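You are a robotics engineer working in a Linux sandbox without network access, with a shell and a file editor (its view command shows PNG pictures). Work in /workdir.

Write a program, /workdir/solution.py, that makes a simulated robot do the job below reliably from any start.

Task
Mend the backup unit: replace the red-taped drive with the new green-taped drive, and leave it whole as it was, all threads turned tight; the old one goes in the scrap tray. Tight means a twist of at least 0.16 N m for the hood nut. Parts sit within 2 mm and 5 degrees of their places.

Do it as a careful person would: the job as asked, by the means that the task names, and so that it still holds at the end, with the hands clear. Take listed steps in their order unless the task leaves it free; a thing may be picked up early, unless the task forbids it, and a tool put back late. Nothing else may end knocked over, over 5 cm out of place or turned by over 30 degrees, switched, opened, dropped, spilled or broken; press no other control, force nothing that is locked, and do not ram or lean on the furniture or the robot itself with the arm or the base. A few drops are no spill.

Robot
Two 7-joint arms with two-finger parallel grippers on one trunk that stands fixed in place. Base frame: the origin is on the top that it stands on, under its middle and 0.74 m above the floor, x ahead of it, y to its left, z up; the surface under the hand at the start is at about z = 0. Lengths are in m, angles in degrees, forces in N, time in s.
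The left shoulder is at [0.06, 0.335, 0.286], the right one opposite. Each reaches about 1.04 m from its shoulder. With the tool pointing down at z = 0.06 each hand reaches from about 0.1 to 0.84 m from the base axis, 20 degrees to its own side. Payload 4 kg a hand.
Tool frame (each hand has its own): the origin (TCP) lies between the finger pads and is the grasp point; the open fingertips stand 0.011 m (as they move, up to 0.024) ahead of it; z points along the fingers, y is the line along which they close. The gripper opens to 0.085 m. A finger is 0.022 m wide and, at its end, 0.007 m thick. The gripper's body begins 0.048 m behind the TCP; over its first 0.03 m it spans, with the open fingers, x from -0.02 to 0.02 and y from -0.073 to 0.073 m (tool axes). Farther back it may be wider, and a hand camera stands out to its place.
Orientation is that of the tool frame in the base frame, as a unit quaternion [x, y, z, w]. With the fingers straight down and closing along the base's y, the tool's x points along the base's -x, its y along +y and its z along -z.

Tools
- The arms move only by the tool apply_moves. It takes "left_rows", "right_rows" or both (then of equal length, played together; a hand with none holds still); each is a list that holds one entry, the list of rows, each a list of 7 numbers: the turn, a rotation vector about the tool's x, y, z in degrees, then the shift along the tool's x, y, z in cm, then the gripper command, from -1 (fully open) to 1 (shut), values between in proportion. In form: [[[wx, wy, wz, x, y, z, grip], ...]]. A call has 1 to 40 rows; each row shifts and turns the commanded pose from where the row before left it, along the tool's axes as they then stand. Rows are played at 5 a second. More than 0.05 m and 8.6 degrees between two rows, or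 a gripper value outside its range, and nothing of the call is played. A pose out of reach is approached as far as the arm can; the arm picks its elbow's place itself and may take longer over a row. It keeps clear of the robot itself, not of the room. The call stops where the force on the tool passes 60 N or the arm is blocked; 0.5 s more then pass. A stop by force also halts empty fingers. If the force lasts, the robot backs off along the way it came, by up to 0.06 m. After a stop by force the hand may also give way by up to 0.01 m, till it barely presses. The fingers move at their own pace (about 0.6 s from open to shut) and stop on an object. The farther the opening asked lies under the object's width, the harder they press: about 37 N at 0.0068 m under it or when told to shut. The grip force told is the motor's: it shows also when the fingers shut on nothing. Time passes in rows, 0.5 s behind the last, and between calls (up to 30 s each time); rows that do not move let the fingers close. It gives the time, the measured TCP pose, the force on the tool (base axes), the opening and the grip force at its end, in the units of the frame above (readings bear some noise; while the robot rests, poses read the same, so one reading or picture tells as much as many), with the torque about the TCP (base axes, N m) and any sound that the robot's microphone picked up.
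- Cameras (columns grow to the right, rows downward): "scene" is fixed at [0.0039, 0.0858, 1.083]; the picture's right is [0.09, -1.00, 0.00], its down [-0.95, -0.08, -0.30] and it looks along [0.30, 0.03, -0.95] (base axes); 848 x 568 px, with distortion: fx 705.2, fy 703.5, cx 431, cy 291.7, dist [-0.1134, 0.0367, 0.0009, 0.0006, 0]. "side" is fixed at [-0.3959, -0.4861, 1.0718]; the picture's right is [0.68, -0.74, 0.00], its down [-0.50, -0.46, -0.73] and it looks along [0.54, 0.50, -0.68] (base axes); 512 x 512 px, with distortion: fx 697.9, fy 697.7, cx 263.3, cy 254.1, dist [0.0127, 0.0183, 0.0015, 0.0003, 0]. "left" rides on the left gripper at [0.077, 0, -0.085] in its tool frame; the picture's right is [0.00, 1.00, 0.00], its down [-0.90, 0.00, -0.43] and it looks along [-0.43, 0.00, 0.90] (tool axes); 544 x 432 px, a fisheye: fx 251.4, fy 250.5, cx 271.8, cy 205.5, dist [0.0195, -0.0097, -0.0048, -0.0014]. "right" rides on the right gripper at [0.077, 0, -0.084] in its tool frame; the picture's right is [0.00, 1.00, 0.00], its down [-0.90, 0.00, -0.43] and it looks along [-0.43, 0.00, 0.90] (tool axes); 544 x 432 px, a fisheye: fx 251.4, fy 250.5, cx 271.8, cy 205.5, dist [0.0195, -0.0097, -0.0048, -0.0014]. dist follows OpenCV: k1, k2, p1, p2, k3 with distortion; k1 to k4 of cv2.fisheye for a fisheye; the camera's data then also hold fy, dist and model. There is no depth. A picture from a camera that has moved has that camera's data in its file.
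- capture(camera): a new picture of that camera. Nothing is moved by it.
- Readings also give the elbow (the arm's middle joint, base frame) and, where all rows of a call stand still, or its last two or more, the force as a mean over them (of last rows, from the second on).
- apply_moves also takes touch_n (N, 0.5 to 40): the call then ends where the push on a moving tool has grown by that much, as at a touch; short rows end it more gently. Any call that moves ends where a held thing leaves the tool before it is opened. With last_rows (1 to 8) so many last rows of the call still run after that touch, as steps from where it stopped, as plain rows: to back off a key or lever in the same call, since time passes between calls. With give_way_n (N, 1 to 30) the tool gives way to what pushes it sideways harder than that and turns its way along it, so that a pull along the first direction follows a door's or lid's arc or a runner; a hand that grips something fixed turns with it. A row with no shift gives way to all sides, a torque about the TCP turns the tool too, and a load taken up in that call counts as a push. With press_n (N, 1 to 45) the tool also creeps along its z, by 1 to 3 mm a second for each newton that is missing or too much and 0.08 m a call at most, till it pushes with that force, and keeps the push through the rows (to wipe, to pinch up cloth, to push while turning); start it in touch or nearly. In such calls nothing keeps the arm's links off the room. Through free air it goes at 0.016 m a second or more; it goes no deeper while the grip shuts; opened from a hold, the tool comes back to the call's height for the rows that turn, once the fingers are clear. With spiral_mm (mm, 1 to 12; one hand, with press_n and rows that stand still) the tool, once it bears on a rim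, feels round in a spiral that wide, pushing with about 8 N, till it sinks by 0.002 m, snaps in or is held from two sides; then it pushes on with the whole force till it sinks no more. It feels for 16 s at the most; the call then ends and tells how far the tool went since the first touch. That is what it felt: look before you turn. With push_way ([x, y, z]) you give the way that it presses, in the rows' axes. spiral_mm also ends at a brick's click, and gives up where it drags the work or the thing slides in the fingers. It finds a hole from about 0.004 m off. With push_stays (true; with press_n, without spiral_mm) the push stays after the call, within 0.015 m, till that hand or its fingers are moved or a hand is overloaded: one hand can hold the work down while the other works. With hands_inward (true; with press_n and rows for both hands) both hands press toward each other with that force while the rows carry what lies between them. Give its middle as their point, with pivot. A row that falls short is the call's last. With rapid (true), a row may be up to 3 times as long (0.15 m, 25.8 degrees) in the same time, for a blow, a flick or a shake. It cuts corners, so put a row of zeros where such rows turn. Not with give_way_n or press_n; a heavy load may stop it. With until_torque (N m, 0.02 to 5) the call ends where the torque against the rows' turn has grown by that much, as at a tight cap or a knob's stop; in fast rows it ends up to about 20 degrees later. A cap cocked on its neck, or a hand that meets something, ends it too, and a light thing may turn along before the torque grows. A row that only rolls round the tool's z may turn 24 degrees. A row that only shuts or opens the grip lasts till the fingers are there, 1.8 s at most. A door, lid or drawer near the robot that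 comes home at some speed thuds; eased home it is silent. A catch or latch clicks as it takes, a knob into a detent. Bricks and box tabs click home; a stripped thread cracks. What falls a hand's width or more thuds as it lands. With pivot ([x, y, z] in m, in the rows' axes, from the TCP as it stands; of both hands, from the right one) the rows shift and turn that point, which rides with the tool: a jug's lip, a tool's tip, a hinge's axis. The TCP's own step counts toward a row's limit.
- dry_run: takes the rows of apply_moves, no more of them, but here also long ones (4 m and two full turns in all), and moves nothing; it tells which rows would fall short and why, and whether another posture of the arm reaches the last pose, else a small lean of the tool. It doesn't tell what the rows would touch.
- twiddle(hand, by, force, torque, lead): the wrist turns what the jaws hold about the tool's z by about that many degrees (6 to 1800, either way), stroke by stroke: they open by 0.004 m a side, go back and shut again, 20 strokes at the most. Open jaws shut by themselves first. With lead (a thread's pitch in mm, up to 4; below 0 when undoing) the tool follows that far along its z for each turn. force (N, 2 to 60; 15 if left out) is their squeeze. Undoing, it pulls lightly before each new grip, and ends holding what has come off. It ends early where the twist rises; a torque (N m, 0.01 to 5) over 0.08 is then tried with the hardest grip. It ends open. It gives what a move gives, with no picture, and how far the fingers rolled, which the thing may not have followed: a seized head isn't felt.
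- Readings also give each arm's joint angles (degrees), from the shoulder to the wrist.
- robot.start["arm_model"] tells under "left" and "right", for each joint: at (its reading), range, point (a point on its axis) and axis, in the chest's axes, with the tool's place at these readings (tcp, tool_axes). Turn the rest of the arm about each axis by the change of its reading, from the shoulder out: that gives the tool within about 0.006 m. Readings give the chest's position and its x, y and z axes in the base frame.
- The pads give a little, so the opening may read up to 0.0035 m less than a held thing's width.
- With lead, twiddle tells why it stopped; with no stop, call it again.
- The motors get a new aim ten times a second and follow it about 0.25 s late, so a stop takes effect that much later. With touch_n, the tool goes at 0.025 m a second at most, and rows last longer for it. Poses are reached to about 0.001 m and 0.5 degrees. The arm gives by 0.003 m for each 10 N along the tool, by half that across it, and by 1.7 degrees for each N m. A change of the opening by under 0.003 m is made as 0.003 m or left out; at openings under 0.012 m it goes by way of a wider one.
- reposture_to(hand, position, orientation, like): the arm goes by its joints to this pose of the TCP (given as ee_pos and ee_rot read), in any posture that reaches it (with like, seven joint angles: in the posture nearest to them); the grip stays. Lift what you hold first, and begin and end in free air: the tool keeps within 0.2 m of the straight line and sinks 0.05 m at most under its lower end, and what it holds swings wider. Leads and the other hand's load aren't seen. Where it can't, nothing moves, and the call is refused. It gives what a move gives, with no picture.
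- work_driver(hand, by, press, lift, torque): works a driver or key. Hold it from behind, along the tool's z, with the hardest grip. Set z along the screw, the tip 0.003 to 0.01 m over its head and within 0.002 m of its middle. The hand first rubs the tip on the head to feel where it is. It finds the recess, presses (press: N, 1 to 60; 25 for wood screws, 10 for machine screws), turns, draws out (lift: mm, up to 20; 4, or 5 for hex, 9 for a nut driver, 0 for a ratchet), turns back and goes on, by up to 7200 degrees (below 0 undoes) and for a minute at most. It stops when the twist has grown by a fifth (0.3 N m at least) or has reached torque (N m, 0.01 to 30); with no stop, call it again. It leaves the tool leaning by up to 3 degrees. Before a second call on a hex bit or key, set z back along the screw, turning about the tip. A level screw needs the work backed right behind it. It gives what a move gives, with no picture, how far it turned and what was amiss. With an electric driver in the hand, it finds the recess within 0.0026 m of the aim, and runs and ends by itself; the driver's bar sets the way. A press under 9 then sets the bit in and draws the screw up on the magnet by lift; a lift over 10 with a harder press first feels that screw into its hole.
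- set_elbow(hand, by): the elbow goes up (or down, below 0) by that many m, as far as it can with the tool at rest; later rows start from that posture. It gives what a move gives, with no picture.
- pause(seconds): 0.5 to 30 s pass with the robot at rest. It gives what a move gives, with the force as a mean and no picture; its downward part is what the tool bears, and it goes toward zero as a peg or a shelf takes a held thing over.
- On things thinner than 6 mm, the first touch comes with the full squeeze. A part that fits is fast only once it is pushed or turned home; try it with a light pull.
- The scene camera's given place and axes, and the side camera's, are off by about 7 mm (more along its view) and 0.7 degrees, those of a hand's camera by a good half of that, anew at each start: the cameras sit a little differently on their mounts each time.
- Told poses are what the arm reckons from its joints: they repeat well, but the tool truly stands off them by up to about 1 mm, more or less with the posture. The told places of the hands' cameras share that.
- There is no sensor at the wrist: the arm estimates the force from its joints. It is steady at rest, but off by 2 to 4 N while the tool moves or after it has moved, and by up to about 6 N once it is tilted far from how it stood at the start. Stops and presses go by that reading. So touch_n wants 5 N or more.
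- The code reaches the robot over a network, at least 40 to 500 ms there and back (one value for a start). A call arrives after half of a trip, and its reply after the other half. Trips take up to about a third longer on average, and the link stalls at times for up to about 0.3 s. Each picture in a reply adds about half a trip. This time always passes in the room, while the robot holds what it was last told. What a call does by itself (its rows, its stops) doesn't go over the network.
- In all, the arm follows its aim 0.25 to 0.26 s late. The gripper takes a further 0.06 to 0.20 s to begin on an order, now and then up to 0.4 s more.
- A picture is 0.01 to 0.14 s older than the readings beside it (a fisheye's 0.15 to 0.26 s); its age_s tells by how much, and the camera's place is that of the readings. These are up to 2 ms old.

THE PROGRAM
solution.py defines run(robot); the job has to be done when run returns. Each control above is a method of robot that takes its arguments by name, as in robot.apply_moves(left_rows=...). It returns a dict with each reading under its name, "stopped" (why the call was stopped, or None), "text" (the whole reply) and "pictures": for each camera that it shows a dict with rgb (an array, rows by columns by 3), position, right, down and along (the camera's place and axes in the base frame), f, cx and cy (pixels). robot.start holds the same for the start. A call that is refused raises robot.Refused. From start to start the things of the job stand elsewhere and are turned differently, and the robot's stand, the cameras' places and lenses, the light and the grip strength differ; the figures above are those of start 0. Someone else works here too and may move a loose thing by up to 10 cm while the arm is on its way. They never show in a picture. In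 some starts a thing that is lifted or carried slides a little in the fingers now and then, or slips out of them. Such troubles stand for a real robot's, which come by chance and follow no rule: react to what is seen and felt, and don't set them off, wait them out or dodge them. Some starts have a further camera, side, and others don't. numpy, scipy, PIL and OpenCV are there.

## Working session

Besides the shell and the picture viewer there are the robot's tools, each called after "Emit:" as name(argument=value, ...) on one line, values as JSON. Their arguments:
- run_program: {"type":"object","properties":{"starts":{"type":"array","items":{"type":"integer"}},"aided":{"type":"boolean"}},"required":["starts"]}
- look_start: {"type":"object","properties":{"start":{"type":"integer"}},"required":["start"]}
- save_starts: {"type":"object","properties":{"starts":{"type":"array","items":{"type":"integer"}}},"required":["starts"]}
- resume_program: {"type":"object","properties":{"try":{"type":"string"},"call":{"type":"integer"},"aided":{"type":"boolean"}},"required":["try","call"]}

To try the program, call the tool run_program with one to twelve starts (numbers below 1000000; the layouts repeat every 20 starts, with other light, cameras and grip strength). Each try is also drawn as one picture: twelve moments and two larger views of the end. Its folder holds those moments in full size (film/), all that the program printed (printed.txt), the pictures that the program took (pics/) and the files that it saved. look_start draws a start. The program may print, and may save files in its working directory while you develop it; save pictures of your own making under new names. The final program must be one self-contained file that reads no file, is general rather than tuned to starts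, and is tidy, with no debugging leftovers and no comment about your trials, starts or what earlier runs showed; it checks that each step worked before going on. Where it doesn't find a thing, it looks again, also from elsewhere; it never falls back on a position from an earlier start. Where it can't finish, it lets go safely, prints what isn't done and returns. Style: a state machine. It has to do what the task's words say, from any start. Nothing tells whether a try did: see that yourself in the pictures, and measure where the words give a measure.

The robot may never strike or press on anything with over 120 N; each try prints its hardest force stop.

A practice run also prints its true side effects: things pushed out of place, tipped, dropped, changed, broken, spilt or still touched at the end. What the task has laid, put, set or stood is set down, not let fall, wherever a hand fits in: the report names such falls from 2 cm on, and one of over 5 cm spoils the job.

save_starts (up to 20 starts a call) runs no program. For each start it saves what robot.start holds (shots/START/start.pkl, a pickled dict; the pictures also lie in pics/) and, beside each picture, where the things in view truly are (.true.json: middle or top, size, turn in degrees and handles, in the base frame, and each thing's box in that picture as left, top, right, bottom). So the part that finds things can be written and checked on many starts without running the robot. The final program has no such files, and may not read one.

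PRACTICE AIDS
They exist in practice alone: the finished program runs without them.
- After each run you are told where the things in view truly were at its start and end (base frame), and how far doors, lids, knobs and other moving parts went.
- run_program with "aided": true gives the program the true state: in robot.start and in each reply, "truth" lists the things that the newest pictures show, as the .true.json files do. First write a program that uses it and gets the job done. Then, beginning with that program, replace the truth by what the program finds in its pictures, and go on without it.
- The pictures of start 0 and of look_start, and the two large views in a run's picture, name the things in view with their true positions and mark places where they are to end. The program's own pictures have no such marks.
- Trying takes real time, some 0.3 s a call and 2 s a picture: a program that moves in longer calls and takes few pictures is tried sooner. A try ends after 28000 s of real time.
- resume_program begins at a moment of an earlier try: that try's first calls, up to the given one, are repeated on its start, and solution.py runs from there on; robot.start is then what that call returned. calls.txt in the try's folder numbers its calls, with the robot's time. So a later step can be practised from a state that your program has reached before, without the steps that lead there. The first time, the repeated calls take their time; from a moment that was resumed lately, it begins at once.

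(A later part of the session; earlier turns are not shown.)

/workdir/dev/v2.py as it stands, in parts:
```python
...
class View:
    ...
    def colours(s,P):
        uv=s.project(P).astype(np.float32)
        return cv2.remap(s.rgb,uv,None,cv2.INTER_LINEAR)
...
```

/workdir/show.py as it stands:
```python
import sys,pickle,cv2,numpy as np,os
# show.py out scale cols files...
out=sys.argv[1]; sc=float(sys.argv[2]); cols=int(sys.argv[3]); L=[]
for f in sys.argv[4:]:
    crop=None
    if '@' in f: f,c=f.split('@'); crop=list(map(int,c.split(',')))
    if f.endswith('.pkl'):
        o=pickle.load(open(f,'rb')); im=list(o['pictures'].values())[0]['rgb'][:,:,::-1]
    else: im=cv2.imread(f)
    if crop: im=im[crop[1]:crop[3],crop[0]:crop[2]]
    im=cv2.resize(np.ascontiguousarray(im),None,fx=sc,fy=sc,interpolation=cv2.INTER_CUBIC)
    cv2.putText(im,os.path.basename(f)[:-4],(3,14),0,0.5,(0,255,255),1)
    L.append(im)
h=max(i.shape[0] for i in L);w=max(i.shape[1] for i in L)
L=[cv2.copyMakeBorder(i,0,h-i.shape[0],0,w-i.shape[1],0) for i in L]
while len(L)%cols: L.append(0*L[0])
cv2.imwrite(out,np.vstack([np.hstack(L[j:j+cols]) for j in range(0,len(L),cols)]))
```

```bash
cd /workdir; for d in runs/014_*; do echo $d; tail -n +2 $d/log.txt | cut -c1-260; done
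```

```text
runs/014_start11
12 up w=70.1/25.0 [0.325, -0.05, 0.165] y-90.0 t0 inhand [ 0.  0. 36.] None ["right joints allow a turn about the tool's z of: [290.0, -200.0]"]
14 carry w=70.1/24.7 [0.42, -0.05, 0.164] y-90.0 t0 inhand [ 0. -0. 36.] None ["right joints allow a turn about the tool's z of: [290.0, -180.0]"]
15 carry w=70.1/24.8 [0.421, 0.13, 0.164] y-90.0 t0 inhand [ 0.  1. 36.] None ["right joints allow a turn about the tool's z of: [240.0, -160.0]"]
17 carry w=70.1/24.9 [0.42, -0.051, 0.095] y-90.0 t0 inhand [-0.  0. 36.] None ["right joints allow a turn about the tool's z of: [280.0, -180.0]"]
18 carry w=70.1/24.9 [0.42, -0.05, 0.165] y-90.0 t0 inhand [ 0.  0. 36.] None ["right joints allow a turn about the tool's z of: [290.0, -180.0]"]
20 carry w=70.1/24.7 [0.42, 0.13, 0.165] y-90.0 t0 inhand [-0.  0. 36.] None ["right joints allow a turn about the tool's z of: [240.0, -160.0]"]
21 carry w=70.1/24.5 [0.42, -0.05, 0.095] y-90.0 t0 inhand [-0. -0. 36.] None ["right joints allow a turn about the tool's z of: [280.0, -180.0]"]
22 carry w=70.1/25.0 [0.421, -0.05, 0.166] y-90.0 t0 inhand [ 1.  1. 35.] None ["right joints allow a turn about the tool's z of: [290.0, -180.0]"]
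23 carry w=20.8/0.1 [0.421, -0.034, 0.058] y-90.0 t0 inhand [-73.   2. 143.] stopped in row 3 (right hand): the held thing left the tool; the commanded pose is now the measured one ["right joints allow a turn about the tool's z of: [260.0, -170.0]", 'heard: th
25 end w=0.0/18.2 [0.421, -0.034, 0.058] y-90.0 t0 inhand [-32.  33. 242.] None ["right joints allow a turn about the tool's z of: [270.0, -140.0]"]
runs/014_start12
12 up w=70.1/24.7 [0.276, 0.0, 0.166] y-90.0 t0 inhand [ 0.  0. 35.] None ["right joints allow a turn about the tool's z of: [260.0, -210.0]"]
14 carry w=70.1/25.0 [0.371, -0.001, 0.164] y-90.0 t0 inhand [-1.  1. 36.] None ["right joints allow a turn about the tool's z of: [280.0, -190.0]"]
16 carry w=70.1/24.7 [0.371, 0.179, 0.165] y-90.0 t0 inhand [-1.  1. 35.] None ["right joints allow a turn about the tool's z of: [240.0, -160.0]"]
17 carry w=70.1/24.4 [0.371, -0.001, 0.095] y-90.0 t0 inhand [-0.  1. 36.] None ["right joints allow a turn about the tool's z of: [280.0, -190.0]"]
18 carry w=70.1/25.5 [0.37, 0.0, 0.165] y-90.0 t0 inhand [ 0. -0. 35.] None ["right joints allow a turn about the tool's z of: [280.0, -190.0]"]
20 carry w=70.1/24.9 [0.37, 0.18, 0.165] y-90.0 t0 inhand [-0.  0. 35.] None ["right joints allow a turn about the tool's z of: [240.0, -160.0]"]
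22 carry w=70.1/25.1 [0.37, 0.0, 0.095] y-90.0 t0 inhand [-0.  0. 36.] None ["right joints allow a turn about the tool's z of: [280.0, -190.0]"]
23 carry w=70.1/25.0 [0.371, 0.0, 0.165] y-90.0 t0 inhand [ 0.  0. 35.] None ["right joints allow a turn about the tool's z of: [280.0, -190.0]"]
25 carry w=70.1/24.9 [0.37, 0.18, 0.165] y-90.0 t0 inhand [-0.  0. 35.] None ["right joints allow a turn about the tool's z of: [240.0, -160.0]"]
27 carry w=70.1/24.9 [0.37, -0.001, 0.096] y-90.0 t0 inhand [-1. -0. 35.] None ["right joints allow a turn about the tool's z of: [280.0, -190.0]"]
28 carry w=70.1/24.8 [0.37, -0.001, 0.165] y-90.0 t0 inhand [-1. -0. 35.] None ["right joints allow a turn about the tool's z of: [280.0, -190.0]"]
30 carry w=70.1/24.6 [0.37, 0.18, 0.165] y-90.0 t0 inhand [-0. -0. 35.] None ["right joints allow a turn about the tool's z of: [240.0, -160.0]"]
32 carry w=70.1/24.6 [0.37, -0.001, 0.096] y-90.0 t0 inhand [-1.  0. 35.] None ["right joints allow a turn about the tool's z of: [280.0, -190.0]"]
33 carry w=70.1/24.7 [0.371, -0.001, 0.165] y-90.0 t0 inhand [-0.  1. 36.] None ["right joints allow a turn about the tool's z of: [280.0, -190.0]"]
34 carry w=70.1/24.5 [0.37, 0.18, 0.165] y-90.0 t0 inhand [-0. -0. 35.] None ["right joints allow a turn about the tool's z of: [240.0, -160.0]"]
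36 carry w=70.1/24.7 [0.37, -0.001, 0.095] y-90.0 t0 inhand [-1. -0. 36.] None ["right joints allow a turn about the tool's z of: [280.0, -190.0]"]
37 carry w=70.1/24.9 [0.37, -0.001, 0.165] y-90.0 t0 inhand [-1. -0. 35.] None ["right joints allow a turn about the tool's z of: [280.0, -190.0]"]
39 carry w=70.1/24.6 [0.37, 0.18, 0.165] y-90.0 t0 inhand [-0.  0. 35.] None ["right joints allow a turn about the tool's z of: [240.0, -160.0]"]
41 carry w=70.1/24.6 [0.37, -0.001, 0.096] y-90.0 t0 inhand [-1. -0. 35.] None ["right joints allow a turn about the tool's z of: [280.0, -190.0]"]
42 carry w=70.1/24.7 [0.371, -0.001, 0.165] y-90.0 t0 inhand [-1.  0. 36.] None ["right joints allow a turn about the tool's z of: [280.0, -190.0]"]
44 carry w=70.1/25.0 [0.371, 0.18, 0.164] y-90.0 t0 inhand [-0.  0. 35.] None ["right joints allow a turn about the tool's z of: [240.0, -160.0]"]
45 carry w=70.1/24.4 [0.37, -0.001, 0.095] y-90.0 t0 inhand [-1.  0. 35.] None ["right joints allow a turn about the tool's z of: [280.0, -190.0]"]
47 carry w=70.1/24.6 [0.371, 0.0, 0.166] y-90.0 t0 inhand [ 0.  0. 35.] None ["right joints allow a turn about the tool's z of: [280.0, -190.0]"]
48 carry w=70.1/25.6 [0.37, 0.18, 0.165] y-90.0 t0 inhand [ 0.  0. 36.] None ["right joints allow a turn about the tool's z of: [240.0, -160.0]"]
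50 carry w=70.1/24.7 [0.37, 0.0, 0.095] y-90.0 t0 inhand [-0.  0. 36.] None ["right joints allow a turn about the tool's z of: [280.0, -190.0]"]
51 carry w=70.1/24.7 [0.371, 0.0, 0.166] y-90.0 t0 inhand [-0.  0. 35.] None ["right joints allow a turn about the tool's z of: [280.0, -190.0]"]
54 carry w=70.1/24.7 [0.371, 0.18, 0.166] y-90.0 t0 inhand [ 0. -0. 35.] None ["right joints allow a turn about the tool's z of: [240.0, -160.0]"]
56 carry w=70.1/25.0 [0.371, 0.001, 0.095] y-90.0 t0 inhand [ 0.  0. 36.] None ["right joints allow a turn about the tool's z of: [270.0, -190.0]"]
58 carry w=70.1/25.1 [0.37, 0.0, 0.165] y-90.0 t0 inhand [-0. -0. 35.] None ["right joints allow a turn about the tool's z of: [280.0, -190.0]"]
61 carry w=70.1/25.3 [0.371, 0.18, 0.165] y-90.0 t0 inhand [ 0. -0. 36.] None ["right joints allow a turn about the tool's z of: [240.0, -160.0]"]
63 carry w=70.1/24.4 [0.371, 0.0, 0.095] y-90.0 t0 inhand [-0.  0. 35.] None ["right joints allow a turn about the tool's z of: [270.0, -190.0]"]
64 carry w=70.1/25.0 [0.371, 0.001, 0.166] y-90.0 t0 inhand [ 0.  0. 35.] None ["right joints allow a turn about the tool's z of: [280.0, -190.0]"]
67 carry w=70.1/25.0 [0.371, 0.179, 0.165] y-90.0 t0 inhand [-1.  0. 36.] None ["right joints allow a turn about the tool's z of: [240.0, -160.0]"]
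69 carry w=70.1/24.9 [0.371, 0.001, 0.095] y-90.0 t0 inhand [ 0. -1. 35.] None ["right joints allow a turn about the tool's z of: [270.0, -190.0]"]
71 carry w=70.1/24.5 [0.371, 0.0, 0.165] y-90.0 t0 inhand [-0.  0. 35.] None ["right joints allow a turn about the tool's z of: [280.0, -190.0]"]
74 carry w=70.1/24.5 [0.371, 0.18, 0.166] y-90.0 t0 inhand [ 0. -0. 35.] None ["right joints allow a turn about the tool's z of: [240.0, -160.0]"]
76 carry w=70.1/24.5 [0.371, 0.0, 0.095] y-90.0 t0 inhand [-0. -0. 36.] None ["right joints allow a turn about the tool's z of: [270.0, -190.0]"]
77 carry w=70.1/24.6 [0.371, 0.001, 0.165] y-90.0 t0 inhand [ 0.  0. 35.] None ["right joints allow a turn about the tool's z of: [280.0, -190.0]"]
80 carry w=70.1/24.9 [0.371, 0.18, 0.165] y-90.0 t0 inhand [ 0.  1. 35.] None ["right joints allow a turn about the tool's z of: [240.0, -160.0]"]
82 carry w=70.1/24.6 [0.371, 0.0, 0.095] y-90.0 t0 inhand [ 0.  0. 35.] None ["right joints allow a turn about the tool's z of: [270.0, -190.0]"]
84 carry w=70.1/24.5 [0.371, -0.001, 0.165] y-90.0 t0 inhand [-1.  0. 35.] None ["right joints allow a turn about the tool's z of: [280.0, -190.0]"]
86 carry w=70.1/25.2 [0.37, 0.18, 0.165] y-90.0 t0 inhand [-0.  0. 35.] None ["right joints allow a turn about the tool's z of: [230.0, -160.0]"]
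88 carry w=70.1/24.9 [0.37, -0.001, 0.095] y-90.0 t0 inhand [-1. -0. 35.] None ["right joints allow a turn about the tool's z of: [280.0, -190.0]"]
89 carry w=70.1/25.4 [0.37, -0.001, 0.165] y-90.0 t0 inhand [-0. -1. 35.] None ["right joints allow a turn about the tool's z of: [280.0, -190.0]"]
91 carry w=70.1/25.4 [0.37, 0.18, 0.164] y-90.0 t0 inhand [ 0.  0. 36.] None ["right joints allow a turn about the tool's z of: [230.0, -160.0]"]
92 carry w=70.1/25.1 [0.371, -0.001, 0.095] y-90.0 t0 inhand [-1.  1. 35.] None ["right joints allow a turn about the tool's z of: [280.0, -190.0]"]
94 carry w=70.1/25.4 [0.37, 0.0, 0.165] y-90.0 t0 inhand [ 0. -1. 36.] None ["right joints allow a turn about the tool's z of: [280.0, -190.0]"]
96 carry w=70.1/24.5 [0.371, 0.18, 0.165] y-90.0 t0 inhand [-0.  0. 35.] None ["right joints allow a turn about the tool's z of: [230.0, -160.0]"]
97 carry w=70.1/25.3 [0.371, -0.001, 0.095] y-90.0 t0 inhand [-1.  0. 35.] None ["right joints allow a turn about the tool's z of: [280.0, -190.0]"]
98 carry w=70.1/24.8 [0.37, -0.001, 0.165] y-90.0 t0 inhand [-1. -0. 35.] None ["right joints allow a turn about the tool's z of: [280.0, -190.0]"]
100 carry w=70.1/25.2 [0.37, 0.18, 0.164] y-90.0 t0 inhand [-0. -0. 35.] None ["right joints allow a turn about the tool's z of: [230.0, -160.0]"]
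103 carry w=70.1/24.9 [0.37, 0.0, 0.095] y-90.0 t0 inhand [-0. -0. 35.] None ["right joints allow a turn about the tool's z of: [270.0, -190.0]"]
104 carry w=70.1/24.5 [0.371, 0.0, 0.166] y-90.0 t0 inhand [ 0.  0. 35.] None ["right joints allow a turn about the tool's z of: [280.0, -190.0]"]
106 carry w=70.1/25.2 [0.371, 0.18, 0.165] y-90.0 t0 inhand [-0.  1. 35.] None ["right joints allow a turn about the tool's z of: [230.0, -160.0]"]
108 carry w=70.1/25.2 [0.37, -0.001, 0.095] y-90.0 t0 inhand [-0. -0. 36.] None ["right joints allow a turn about the tool's z of: [280.0, -190.0]"]
109 carry w=70.1/24.4 [0.37, 0.0, 0.165] y-90.0 t0 inhand [ 0. -0. 35.] None ["right joints allow a turn about the tool's z of: [280.0, -190.0]"]
112 carry w=70.1/24.7 [0.371, 0.179, 0.166] y-90.0 t0 inhand [-1.  0. 35.] None ["right joints allow a turn about the tool's z of: [230.0, -160.0]"]
114 carry w=70.1/24.9 [0.371, 0.0, 0.095] y-90.0 t0 inhand [-1. -0. 35.] None ["right joints allow a turn about the tool's z of: [270.0, -190.0]"]
116 carry w=70.1/24.7 [0.371, 0.0, 0.165] y-90.0 t0 inhand [-0.  0. 35.] None ["right joints allow a turn about the tool's z of: [280.0, -190.0]"]
119 carry w=70.1/24.7 [0.371, 0.18, 0.165] y-90.0 t0 inhand [ 0. -0. 36.] None ["right joints allow a turn about the tool's z of: [230.0, -160.0]"]
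121 carry w=70.1/24.4 [0.371, 0.001, 0.095] y-90.0 t0 inhand [-0.  0. 35.] None ["right joints allow a turn about the tool's z of: [270.0, -190.0]"]
123 carry w=70.1/24.5 [0.37, 0.0, 0.164] y-90.0 t0 inhand [ 0. -0. 36.] None ["right joints allow a turn about the tool's z of: [280.0, -190.0]"]
126 carry w=70.1/24.3 [0.371, 0.18, 0.165] y-90.0 t0 inhand [ 0. -0. 35.] None ["right joints allow a turn about the tool's z of: [230.0, -160.0]"]
128 carry w=70.1/25.0 [0.371, 0.0, 0.095] y-90.0 t0 inhand [-0.  0. 36.] None ["right joints allow a turn about the tool's z of: [270.0, -190.0]"]
129 carry w=70.1/25.2 [0.371, 0.001, 0.165] y-90.0 t0 inhand [ 0.  0. 36.] None ["right joints allow a turn about the tool's z of: [280.0, -190.0]"]
132 carry w=70.1/25.1 [0.371, 0.179, 0.166] y-90.0 t0 inhand [-0. -0. 35.] None ["right joints allow a turn about the tool's z of: [230.0, -160.0]"]
134 carry w=70.1/24.3 [0.371, -0.001, 0.095] y-90.0 t0 inhand [-1.  1. 36.] None ["right joints allow a turn about the tool's z of: [280.0, -190.0]"]
137 end w=70.1/25.0 [0.341, 0.05, 0.264] y-90.0 t0 inhand [ 0.  1. 36.] None ["right joints allow a turn about the tool's z of: [260.0, -150.0]"]
runs/014_start13
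14 up w=69.9/22.5 [0.325, 0.05, 0.165] y-90.0 t0 inhand [ 0.  0. 35.] None ["right joints allow a turn about the tool's z of: [270.0, -200.0]"]
16 carry w=69.9/22.6 [0.42, 0.051, 0.165] y-90.0 t0 inhand [ 0. -0. 35.] None ["right joints allow a turn about the tool's z of: [260.0, -170.0]"]
18 carry w=69.9/22.6 [0.42, 0.23, 0.165] y-90.0 t0 inhand [-0. -0. 35.] None ["right joints allow a turn about the tool's z of: [220.0, -140.0]"]
19 carry w=69.9/22.7 [0.419, 0.05, 0.095] y-90.0 t0 inhand [-0. -0. 35.] None ["right joints allow a turn about the tool's z of: [270.0, -180.0]"]
21 carry w=69.9/22.7 [0.42, 0.05, 0.165] y-90.0 t0 inhand [ 0.  0. 35.] None ["right joints allow a turn about the tool's z of: [260.0, -170.0]"]
22 carry w=69.9/22.6 [0.421, 0.231, 0.165] y-90.0 t0 inhand [ 0.  0. 34.] None ["right joints allow a turn about the tool's z of: [220.0, -140.0]"]
24 carry w=69.9/23.1 [0.42, 0.05, 0.096] y-90.0 t0 inhand [-0.  0. 34.] None ["right joints allow a turn about the tool's z of: [270.0, -180.0]"]
26 carry w=69.9/22.6 [0.42, 0.05, 0.166] y-90.0 t0 inhand [-0. -0. 34.] None ["right joints allow a turn about the tool's z of: [260.0, -170.0]"]
28 carry w=0.0/16.9 [0.42, 0.215, 0.058] y-90.0 t0 inhand [-18.   0. 143.] stopped in row 5 (right hand): the held thing left the tool; the commanded pose is now the measured one ["right joints allow a turn about the tool's z of: [220.0, -140.0]", 'heard: thud
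31 end w=0.0/17.5 [0.42, 0.215, 0.058] y-90.0 t0 inhand [114.  30. 242.] None ["right joints allow a turn about the tool's z of: [250.0, -140.0]"]
runs/014_start14
16 up w=70.0/32.8 [0.274, -0.101, 0.165] y-90.0 t0 inhand [-0. -1. 35.] None ["right joints allow a turn about the tool's z of: [220.0, -220.0]"]
17 carry w=70.0/32.9 [0.37, -0.101, 0.165] y-90.0 t0 inhand [-0. -1. 35.] None ["right joints allow a turn about the tool's z of: [300.0, -190.0]"]
19 carry w=70.0/32.9 [0.37, 0.08, 0.165] y-90.0 t0 inhand [ 0. -1. 35.] None ["right joints allow a turn about the tool's z of: [260.0, -180.0]"]
21 carry w=70.0/33.3 [0.369, -0.1, 0.095] y-90.0 t0 inhand [ 0. -1. 35.] None ["right joints allow a turn about the tool's z of: [300.0, -190.0]"]
22 carry w=70.0/32.9 [0.37, -0.101, 0.165] y-90.0 t0 inhand [-0.  0. 35.] None ["right joints allow a turn about the tool's z of: [300.0, -190.0]"]
24 carry w=70.0/32.2 [0.37, 0.08, 0.165] y-90.0 t0 inhand [ 0. -0. 35.] None ["right joints allow a turn about the tool's z of: [260.0, -180.0]"]
26 carry w=70.0/32.6 [0.37, -0.101, 0.095] y-90.0 t0 inhand [ 0. -0. 35.] None ["right joints allow a turn about the tool's z of: [300.0, -190.0]"]
27 carry w=70.0/32.5 [0.37, -0.101, 0.165] y-90.0 t0 inhand [-0. -0. 36.] None ["right joints allow a turn about the tool's z of: [300.0, -190.0]"]
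29 carry w=70.0/32.8 [0.37, 0.079, 0.165] y-90.0 t0 inhand [-0. -0. 35.] None ["right joints allow a turn about the tool's z of: [260.0, -180.0]"]
30 carry w=70.0/32.8 [0.37, -0.101, 0.096] y-90.0 t0 inhand [-0. -0. 35.] None ["right joints allow a turn about the tool's z of: [300.0, -190.0]"]
32 carry w=70.0/32.6 [0.369, -0.1, 0.166] y-90.0 t0 inhand [-0. -1. 35.] None ["right joints allow a turn about the tool's z of: [240.0, -190.0]"]
33 carry w=70.0/33.3 [0.37, 0.08, 0.165] y-90.0 t0 inhand [ 0. -1. 34.] None ["right joints allow a turn about the tool's z of: [260.0, -180.0]"]
< truncated lines 106-336 >
...he tool's z of: [280.0, -180.0]"]
55 carry w=69.9/43.6 [0.421, -0.051, 0.154] y-90.0 t0 inhand [-1.  1. 46.] None ["right joints allow a turn about the tool's z of: [290.0, -180.0]"]
57 carry w=69.9/43.6 [0.42, 0.129, 0.154] y-90.0 t0 inhand [-1.  0. 46.] None ["right joints allow a turn about the tool's z of: [240.0, -160.0]"]
59 carry w=69.9/43.4 [0.421, -0.051, 0.084] y-90.0 t0 inhand [-2.  1. 46.] None ["right joints allow a turn about the tool's z of: [280.0, -180.0]"]
60 carry w=69.9/43.9 [0.421, -0.051, 0.154] y-90.0 t0 inhand [-1.  1. 46.] None ["right joints allow a turn about the tool's z of: [290.0, -180.0]"]
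62 carry w=69.9/43.8 [0.42, 0.13, 0.154] y-90.0 t0 inhand [-1.  0. 46.] None ["right joints allow a turn about the tool's z of: [240.0, -160.0]"]
64 carry w=69.9/43.4 [0.42, -0.051, 0.084] y-90.0 t0 inhand [-1.  0. 46.] None ["right joints allow a turn about the tool's z of: [280.0, -180.0]"]
65 carry w=69.9/43.9 [0.42, -0.051, 0.153] y-90.0 t0 inhand [-1.  0. 46.] None ["right joints allow a turn about the tool's z of: [290.0, -180.0]"]
67 carry w=69.9/43.5 [0.42, 0.13, 0.153] y-90.0 t0 inhand [-1.  0. 47.] None ["right joints allow a turn about the tool's z of: [240.0, -160.0]"]
69 carry w=69.9/43.2 [0.42, -0.051, 0.083] y-90.0 t0 inhand [-1.  0. 47.] None ["right joints allow a turn about the tool's z of: [280.0, -180.0]"]
70 carry w=69.9/43.5 [0.42, -0.051, 0.153] y-90.0 t0 inhand [-1.  0. 47.] None ["right joints allow a turn about the tool's z of: [290.0, -180.0]"]
72 carry w=69.9/44.1 [0.42, 0.129, 0.153] y-90.0 t0 inhand [-1.  0. 46.] None ["right joints allow a turn about the tool's z of: [240.0, -160.0]"]
74 carry w=69.9/43.3 [0.42, -0.051, 0.078] y-90.0 t1 inhand [-2.  0. 52.] None ["right joints allow a turn about the tool's z of: [280.0, -180.0]"]
75 carry w=69.9/43.7 [0.42, -0.052, 0.149] y-90.0 t1 inhand [-2.  0. 51.] None ["right joints allow a turn about the tool's z of: [290.0, -180.0]"]
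77 carry w=69.9/44.1 [0.42, 0.129, 0.148] y-90.0 t1 inhand [-1. -0. 52.] None ["right joints allow a turn about the tool's z of: [240.0, -160.0]"]
79 carry w=69.9/44.0 [0.421, -0.051, 0.079] y-90.0 t0 inhand [-2.  1. 52.] None ["right joints allow a turn about the tool's z of: [280.0, -180.0]"]
80 carry w=69.9/43.7 [0.42, -0.051, 0.146] y-90.0 t0 inhand [-1.  0. 54.] None ["right joints allow a turn about the tool's z of: [290.0, -180.0]"]
82 carry w=69.9/43.8 [0.42, 0.129, 0.145] y-90.0 t0 inhand [-1. -0. 55.] None ["right joints allow a turn about the tool's z of: [240.0, -160.0]"]
84 carry w=69.9/43.6 [0.421, -0.051, 0.076] y-90.0 t0 inhand [-2.  1. 54.] None ["right joints allow a turn about the tool's z of: [280.0, -180.0]"]
85 carry w=69.9/43.4 [0.421, -0.051, 0.146] y-90.0 t0 inhand [-1.  1. 54.] None ["right joints allow a turn about the tool's z of: [290.0, -180.0]"]
87 carry w=69.9/43.9 [0.42, 0.129, 0.146] y-90.0 t0 inhand [-2. -0. 54.] None ["right joints allow a turn about the tool's z of: [240.0, -160.0]"]
89 carry w=69.9/43.9 [0.421, -0.051, 0.076] y-90.0 t0 inhand [-2.  1. 54.] None ["right joints allow a turn about the tool's z of: [280.0, -180.0]"]
90 carry w=69.9/43.5 [0.42, -0.051, 0.146] y-90.0 t0 inhand [-1. -0. 54.] None ["right joints allow a turn about the tool's z of: [290.0, -180.0]"]
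92 carry w=69.9/43.3 [0.42, 0.13, 0.146] y-90.0 t0 inhand [-1.  0. 54.] None ["right joints allow a turn about the tool's z of: [240.0, -160.0]"]
94 carry w=69.9/44.3 [0.42, -0.051, 0.076] y-90.0 t0 inhand [-2.  0. 54.] None ["right joints allow a turn about the tool's z of: [280.0, -180.0]"]
95 carry w=69.9/44.1 [0.42, -0.051, 0.146] y-90.0 t0 inhand [-2.  1. 54.] None ["right joints allow a turn about the tool's z of: [290.0, -180.0]"]
97 carry w=0.0/35.3 [0.42, 0.029, 0.013] y66.0 t90 inhand [-102.    1.  187.] stopped in row 5 (right hand): the held thing left the tool; the commanded pose is now the measured one ["right joints allow a turn about the tool's z of: [230.0, -160.0]", 'stopped 
100 end w=0.0/35.4 [0.42, 0.029, 0.013] y66.0 t90 inhand [ 29.  31. 287.] None ["right joints allow a turn about the tool's z of: [230.0, -180.0]"]
runs/014_start20
12 up w=69.9/44.4 [0.325, 0.0, 0.165] y-90.0 t0 inhand [ 1.  0. 34.] None ["right joints allow a turn about the tool's z of: [280.0, -200.0]"]
13 carry w=69.9/44.6 [0.421, 0.0, 0.165] y-90.0 t0 inhand [ 0.  0. 34.] None ["right joints allow a turn about the tool's z of: [270.0, -180.0]"]
16 carry w=69.9/44.7 [0.421, 0.18, 0.166] y-90.0 t0 inhand [ 1.  0. 34.] None ["right joints allow a turn about the tool's z of: [230.0, -150.0]"]
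18 carry w=69.9/44.6 [0.42, 0.001, 0.095] y-90.0 t0 inhand [ 0.  0. 34.] None ["right joints allow a turn about the tool's z of: [270.0, -180.0]"]
20 carry w=69.9/44.3 [0.42, 0.001, 0.165] y-90.0 t0 inhand [ 1.  0. 34.] None ["right joints allow a turn about the tool's z of: [270.0, -180.0]"]
22 carry w=69.9/44.4 [0.421, 0.181, 0.166] y-90.0 t0 inhand [ 1.  1. 34.] None ["right joints allow a turn about the tool's z of: [230.0, -150.0]"]
25 carry w=69.9/45.4 [0.421, 0.001, 0.095] y-90.0 t0 inhand [ 0.  1. 34.] None ["right joints allow a turn about the tool's z of: [270.0, -180.0]"]
26 carry w=69.9/45.1 [0.42, 0.001, 0.166] y-90.0 t0 inhand [ 1.  0. 34.] None ["right joints allow a turn about the tool's z of: [270.0, -180.0]"]
28 carry w=69.9/44.9 [0.421, 0.18, 0.166] y-90.0 t0 inhand [ 0.  0. 34.] None ["right joints allow a turn about the tool's z of: [230.0, -150.0]"]
31 carry w=69.9/45.1 [0.42, 0.001, 0.095] y-90.0 t0 inhand [ 0.  0. 33.] None ["right joints allow a turn about the tool's z of: [270.0, -180.0]"]
32 carry w=69.9/44.7 [0.42, 0.001, 0.166] y-90.0 t0 inhand [ 1.  0. 34.] None ["right joints allow a turn about the tool's z of: [270.0, -180.0]"]
34 carry w=69.9/45.0 [0.421, 0.18, 0.165] y-90.0 t0 inhand [ 1.  0. 34.] None ["right joints allow a turn about the tool's z of: [230.0, -150.0]"]
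37 carry w=69.9/44.6 [0.421, 0.0, 0.095] y-90.0 t0 inhand [-0.  0. 34.] None ["right joints allow a turn about the tool's z of: [270.0, -180.0]"]
38 carry w=42.0/2.9 [0.421, 0.0, 0.058] y-90.0 t0 inhand [ -1.   1. 142.] stopped in row 2 (right hand): the held thing left the tool; the commanded pose is now the measured one ["right joints allow a turn about the tool's z of: [270.0, -180.0]", 'stopped in r
40 end w=0.0/36.7 [0.421, 0.0, 0.058] y-90.0 t0 inhand [-51.  31. 242.] None ["right joints allow a turn about the tool's z of: [260.0, -140.0]"]
runs/014_start23
13 up w=70.1/33.2 [0.325, -0.05, 0.161] y-90.0 t0 inhand [ 0.  0. 39.] None ["right joints allow a turn about the tool's z of: [290.0, -200.0]"]
14 carry w=70.1/32.2 [0.421, -0.05, 0.158] y-90.0 t0 inhand [ 1.  1. 41.] None ["right joints allow a turn about the tool's z of: [290.0, -180.0]"]
16 carry w=70.1/33.1 [0.42, 0.131, 0.157] y-90.0 t0 inhand [ 1.  0. 42.] None ["right joints allow a turn about the tool's z of: [240.0, -160.0]"]
17 carry w=70.1/32.5 [0.42, -0.05, 0.089] y-90.0 t0 inhand [ 1.  1. 41.] None ["right joints allow a turn about the tool's z of: [280.0, -180.0]"]
18 carry w=70.1/31.9 [0.42, -0.05, 0.158] y-90.0 t0 inhand [ 1.  0. 42.] None ["right joints allow a turn about the tool's z of: [290.0, -180.0]"]
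20 carry w=70.1/32.7 [0.42, 0.131, 0.158] y-90.0 t0 inhand [ 1.  1. 41.] None ["right joints allow a turn about the tool's z of: [240.0, -160.0]"]
22 carry w=70.1/32.6 [0.42, -0.05, 0.088] y-90.0 t0 inhand [ 0.  0. 41.] None ["right joints allow a turn about the tool's z of: [280.0, -180.0]"]
23 carry w=70.1/32.9 [0.421, -0.05, 0.159] y-90.0 t0 inhand [ 1.  1. 41.] None ["right joints allow a turn about the tool's z of: [290.0, -180.0]"]
24 carry w=0.0/22.5 [0.421, 0.002, 0.058] y-90.0 t0 inhand [-65.   2. 141.] stopped in row 4 (right hand): the held thing left the tool; the commanded pose is now the measured one ["right joints allow a turn about the tool's z of: [260.0, -170.0]", 'heard: thu
26 end w=0.0/24.1 [0.421, 0.002, 0.058] y-90.0 t0 inhand [  2.  31. 242.] None ["right joints allow a turn about the tool's z of: [270.0, -140.0]"]
runs/014_start3
11 up w=70.0/24.6 [0.325, -0.051, 0.166] y-90.0 t0 inhand [-1. -0. 35.] None ["right joints allow a turn about the tool's z of: [290.0, -200.0]"]
12 carry w=70.0/24.9 [0.42, -0.051, 0.165] y-90.0 t0 inhand [-0. -0. 35.] None ["right joints allow a turn about the tool's z of: [290.0, -180.0]"]
14 carry w=70.0/24.2 [0.42, 0.13, 0.165] y-90.0 t0 inhand [-0.  0. 35.] None ["right joints allow a turn about the tool's z of: [230.0, -170.0]"]
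16 carry w=70.0/24.7 [0.42, -0.051, 0.096] y-90.0 t0 inhand [-1. -0. 35.] None ["right joints allow a turn about the tool's z of: [280.0, -180.0]"]
16 carry w=70.0/24.3 [0.42, -0.051, 0.165] y-90.0 t0 inhand [-1. -0. 35.] None ["right joints allow a turn about the tool's z of: [290.0, -180.0]"]
18 carry w=70.0/24.8 [0.421, 0.13, 0.165] y-90.0 t0 inhand [ 0.  0. 35.] None ["right joints allow a turn about the tool's z of: [230.0, -170.0]"]
20 carry w=70.0/24.6 [0.42, -0.051, 0.096] y-90.0 t0 inhand [-1. -0. 35.] None ["right joints allow a turn about the tool's z of: [280.0, -180.0]"]
21 carry w=70.0/25.5 [0.42, -0.051, 0.163] y-90.0 t0 inhand [-1.  0. 37.] None ["right joints allow a turn about the tool's z of: [290.0, -180.0]"]
22 carry w=70.0/24.4 [0.42, 0.13, 0.162] y-90.0 t0 inhand [-1. -0. 38.] None ["right joints allow a turn about the tool's z of: [230.0, -170.0]"]
24 carry w=70.0/24.6 [0.42, -0.05, 0.093] y-90.0 t0 inhand [-1.  0. 38.] None ["right joints allow a turn about the tool's z of: [280.0, -180.0]"]
25 carry w=70.0/24.9 [0.42, -0.051, 0.157] y-90.0 t0 inhand [-1.  0. 44.] None ["right joints allow a turn about the tool's z of: [290.0, -180.0]"]
26 carry w=70.0/24.6 [0.421, 0.129, 0.156] y-90.0 t0 inhand [-1.  1. 44.] None ["right joints allow a turn about the tool's z of: [230.0, -170.0]"]
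28 carry w=70.0/24.8 [0.42, -0.05, 0.087] y-90.0 t0 inhand [-1.  0. 44.] None ["right joints allow a turn about the tool's z of: [280.0, -180.0]"]
29 carry w=70.0/24.6 [0.42, -0.051, 0.157] y-90.0 t0 inhand [-0.  0. 43.] None ["right joints allow a turn about the tool's z of: [290.0, -180.0]"]
31 carry w=70.0/25.2 [0.421, 0.129, 0.156] y-90.0 t0 inhand [-1.  0. 44.] None ["right joints allow a turn about the tool's z of: [230.0, -170.0]"]
32 carry w=70.0/25.1 [0.42, -0.051, 0.086] y-90.0 t0 inhand [-1. -0. 44.] None ["right joints allow a turn about the tool's z of: [280.0, -180.0]"]
33 carry w=70.0/24.8 [0.42, -0.051, 0.156] y-90.0 t0 inhand [-1.  0. 44.] None ["right joints allow a turn about the tool's z of: [290.0, -180.0]"]
35 carry w=70.0/25.0 [0.421, 0.13, 0.156] y-90.0 t0 inhand [-1.  1. 44.] None ["right joints allow a turn about the tool's z of: [230.0, -170.0]"]
36 carry w=70.0/24.4 [0.42, -0.051, 0.083] y-90.0 t1 inhand [-1. -0. 47.] None ["right joints allow a turn about the tool's z of: [280.0, -180.0]"]
37 carry w=70.0/24.6 [0.42, -0.052, 0.148] y-90.0 t1 inhand [-1. -0. 52.] None ["right joints allow a turn about the tool's z of: [290.0, -180.0]"]
39 carry w=70.0/24.9 [0.42, 0.129, 0.147] y-90.0 t1 inhand [-2. -0. 53.] None ["right joints allow a turn about the tool's z of: [230.0, -170.0]"]
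41 carry w=70.0/24.4 [0.42, -0.051, 0.077] y-90.0 t1 inhand [-1.  0. 53.] None ["right joints allow a turn about the tool's z of: [280.0, -180.0]"]
42 carry w=70.0/25.1 [0.42, -0.052, 0.147] y-90.0 t1 inhand [-1.  0. 53.] None ["right joints allow a turn about the tool's z of: [290.0, -180.0]"]
43 carry w=70.0/25.7 [0.421, 0.129, 0.147] y-90.0 t1 inhand [-1.  0. 53.] None ["right joints allow a turn about the tool's z of: [230.0, -170.0]"]
45 carry w=70.0/24.9 [0.421, -0.052, 0.077] y-90.0 t1 inhand [-1.  0. 53.] None ["right joints allow a turn about the tool's z of: [280.0, -180.0]"]
46 carry w=70.0/24.8 [0.42, -0.052, 0.148] y-90.0 t1 inhand [-2. -0. 53.] None ["right joints allow a turn about the tool's z of: [290.0, -180.0]"]
48 carry w=70.0/25.1 [0.421, 0.129, 0.147] y-90.0 t1 inhand [-1.  0. 53.] None ["right joints allow a turn about the tool's z of: [230.0, -170.0]"]
49 carry w=70.0/24.3 [0.42, -0.052, 0.077] y-90.0 t1 inhand [-2.  0. 53.] None ["right joints allow a turn about the tool's z of: [280.0, -180.0]"]
50 carry w=25.5/3.0 [0.493, -0.03, 0.053] y-80.0 t77 inhand [ 20.  73. 147.] stopped in row 2 (right hand): the held thing left the tool; the commanded pose is now the measured one ["right joints allow a turn about the tool's z of: [290.0, -180.0]", 'stopped i
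52 end w=0.0/19.8 [0.497, 0.004, 0.011] y0.0 t96 inhand [  3. 107. 290.] None ["right joints allow a turn about the tool's z of: [230.0, -180.0]"]
runs/014_start31
12 up w=70.0/27.4 [0.324, -0.05, 0.165] y-90.0 t0 inhand [ 0. -1. 35.] None ["right joints allow a turn about the tool's z of: [290.0, -200.0]"]
13 carry w=70.0/28.4 [0.42, -0.05, 0.164] y-90.0 t0 inhand [ 0. -1. 35.] None ["right joints allow a turn about the tool's z of: [290.0, -180.0]"]
15 carry w=70.0/27.8 [0.419, 0.13, 0.165] y-90.0 t0 inhand [-0. -2. 34.] None ["right joints allow a turn about the tool's z of: [240.0, -160.0]"]
16 carry w=70.0/27.5 [0.42, -0.049, 0.095] y-90.0 t0 inhand [ 1. -1. 35.] None ["right joints allow a turn about the tool's z of: [280.0, -180.0]"]
18 carry w=70.0/28.1 [0.42, -0.05, 0.165] y-90.0 t0 inhand [ 0. -0. 35.] None ["right joints allow a turn about the tool's z of: [290.0, -180.0]"]
19 carry w=70.0/27.8 [0.42, 0.13, 0.164] y-90.0 t0 inhand [-0. -1. 35.] None ["right joints allow a turn about the tool's z of: [240.0, -160.0]"]
21 carry w=70.0/27.6 [0.419, -0.05, 0.096] y-90.0 t0 inhand [ 0. -1. 35.] None ["right joints allow a turn about the tool's z of: [280.0, -180.0]"]
22 carry w=70.0/27.4 [0.42, -0.05, 0.165] y-90.0 t0 inhand [ 0. -0. 35.] None ["right joints allow a turn about the tool's z of: [290.0, -180.0]"]
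24 carry w=70.0/27.5 [0.419, 0.13, 0.165] y-90.0 t0 inhand [ 0. -1. 35.] None ["right joints allow a turn about the tool's z of: [240.0, -160.0]"]
26 carry w=70.0/27.9 [0.42, -0.049, 0.095] y-90.0 t0 inhand [ 0. -1. 35.] None ["right joints allow a turn about the tool's z of: [280.0, -180.0]"]
27 carry w=70.0/27.4 [0.42, -0.05, 0.165] y-90.0 t0 inhand [-0. -0. 34.] None ["right joints allow a turn about the tool's z of: [280.0, -180.0]"]
29 carry w=70.0/28.4 [0.419, 0.13, 0.164] y-90.0 t0 inhand [-0. -1. 35.] None ["right joints allow a turn about the tool's z of: [240.0, -160.0]"]
31 carry w=70.0/28.1 [0.419, -0.05, 0.095] y-90.0 t0 inhand [-0. -1. 35.] None ["right joints allow a turn about the tool's z of: [280.0, -180.0]"]
32 carry w=0.0/22.7 [0.513, 0.034, 0.01] y0.0 t95 inhand [ 83.  92. 190.] stopped in row 2 (right hand): the held thing left the tool; the commanded pose is now the measured one ["right joints allow a turn about the tool's z of: [280.0, -180.0]", 'stopped in r
34 end w=0.0/22.6 [0.513, 0.034, 0.01] y0.0 t95 inhand [ 33. 122. 291.] None ["right joints allow a turn about the tool's z of: [270.0, -180.0]"]
```

```bash
cd /workdir; cat > dev/v4.py <<'E'
import pickle,numpy as np,cv2,sys
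exec(open('dev/v2.py').read().split('def disc')[0])
def load(f,m=np.zeros(6),r=None):
    p=pickle.load(open(f,'rb'))['pictures']['right']
    if r:
        Rc=np.array([p['right'],p['down'],p['along']]).T
        p['position']=np.array(pickle.load(open(r,'rb'))['right_ee_pos'])+Rc@(Rot.from_euler('yxz',[0,-25.47,90],degrees=True).inv().apply([0.077,0,-0.0844]))
    return View(p,m)
def plane(v,o,a,b,ha,hb,res=0.00025):
    A,B=np.meshgrid(np.arange(-ha,ha,res),np.arange(hb,-hb,-res))
    im=np.clip(v.colours(np.array(o)+A[...,None]*np.array(a)+B[...,None]*np.array(b)),0,255).astype(np.uint8)[:,:,::-1].copy()
    for k in np.arange(-0.1,0.1,0.01):
        x=int((k+ha)/res); y=int((hb-k)/res); L=16 if abs(k)<1e-6 else 7
        cv2.line(im,(x,0),(x,L),(0,255,255),1); cv2.line(im,(0,y),(L,y),(0,255,255),1)
    return im
m7=np.r_[np.array([1.39,0.39,1.65])/1000,np.radians([-0.33,-0.02,-0.08])]
d='runs/013_start7/'
L=[plane(load(d+'k0.pkl',m7,d+'r0.pkl'),[0.2904,-0.0004,0.160],[1,0,0],[0,1,0],0.02,0.06),
   plane(load(d+'k5.pkl',m7,d+'r5.pkl'),[0.2904-0.008,-0.0004,0.150],[0,0,-1],[0,1,0],0.025,0.06),
   plane(load(d+'g1.pkl',m7),[0.326,-0.149,0.108],[0,1,0],[1,0,0],0.012,0.06),
   plane(load(d+'g30.pkl',m7),[0.326,-0.144,0.235],[1,0,0],[0,0,1],0.045,0.06)]
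for s,c,y in ((19,[0.42,0.029,0.018],66),(15,[0.369,0.127,0.018],139)):
    y=np.radians(y); L.append(plane(load(f'runs/014_start{s}/g4.pkl'),c,[np.cos(y),np.sin(y),0],[-np.sin(y),np.cos(y),0],0.06,0.06))
L=[l[:480] for l in L]
cv2.imwrite('a.png',np.hstack(L))
E
python dev/v4.py; python show.py b.png 0.7 4 runs/014_start{3,31,11,15}/g4.pkl
```

```text
(no output)
```

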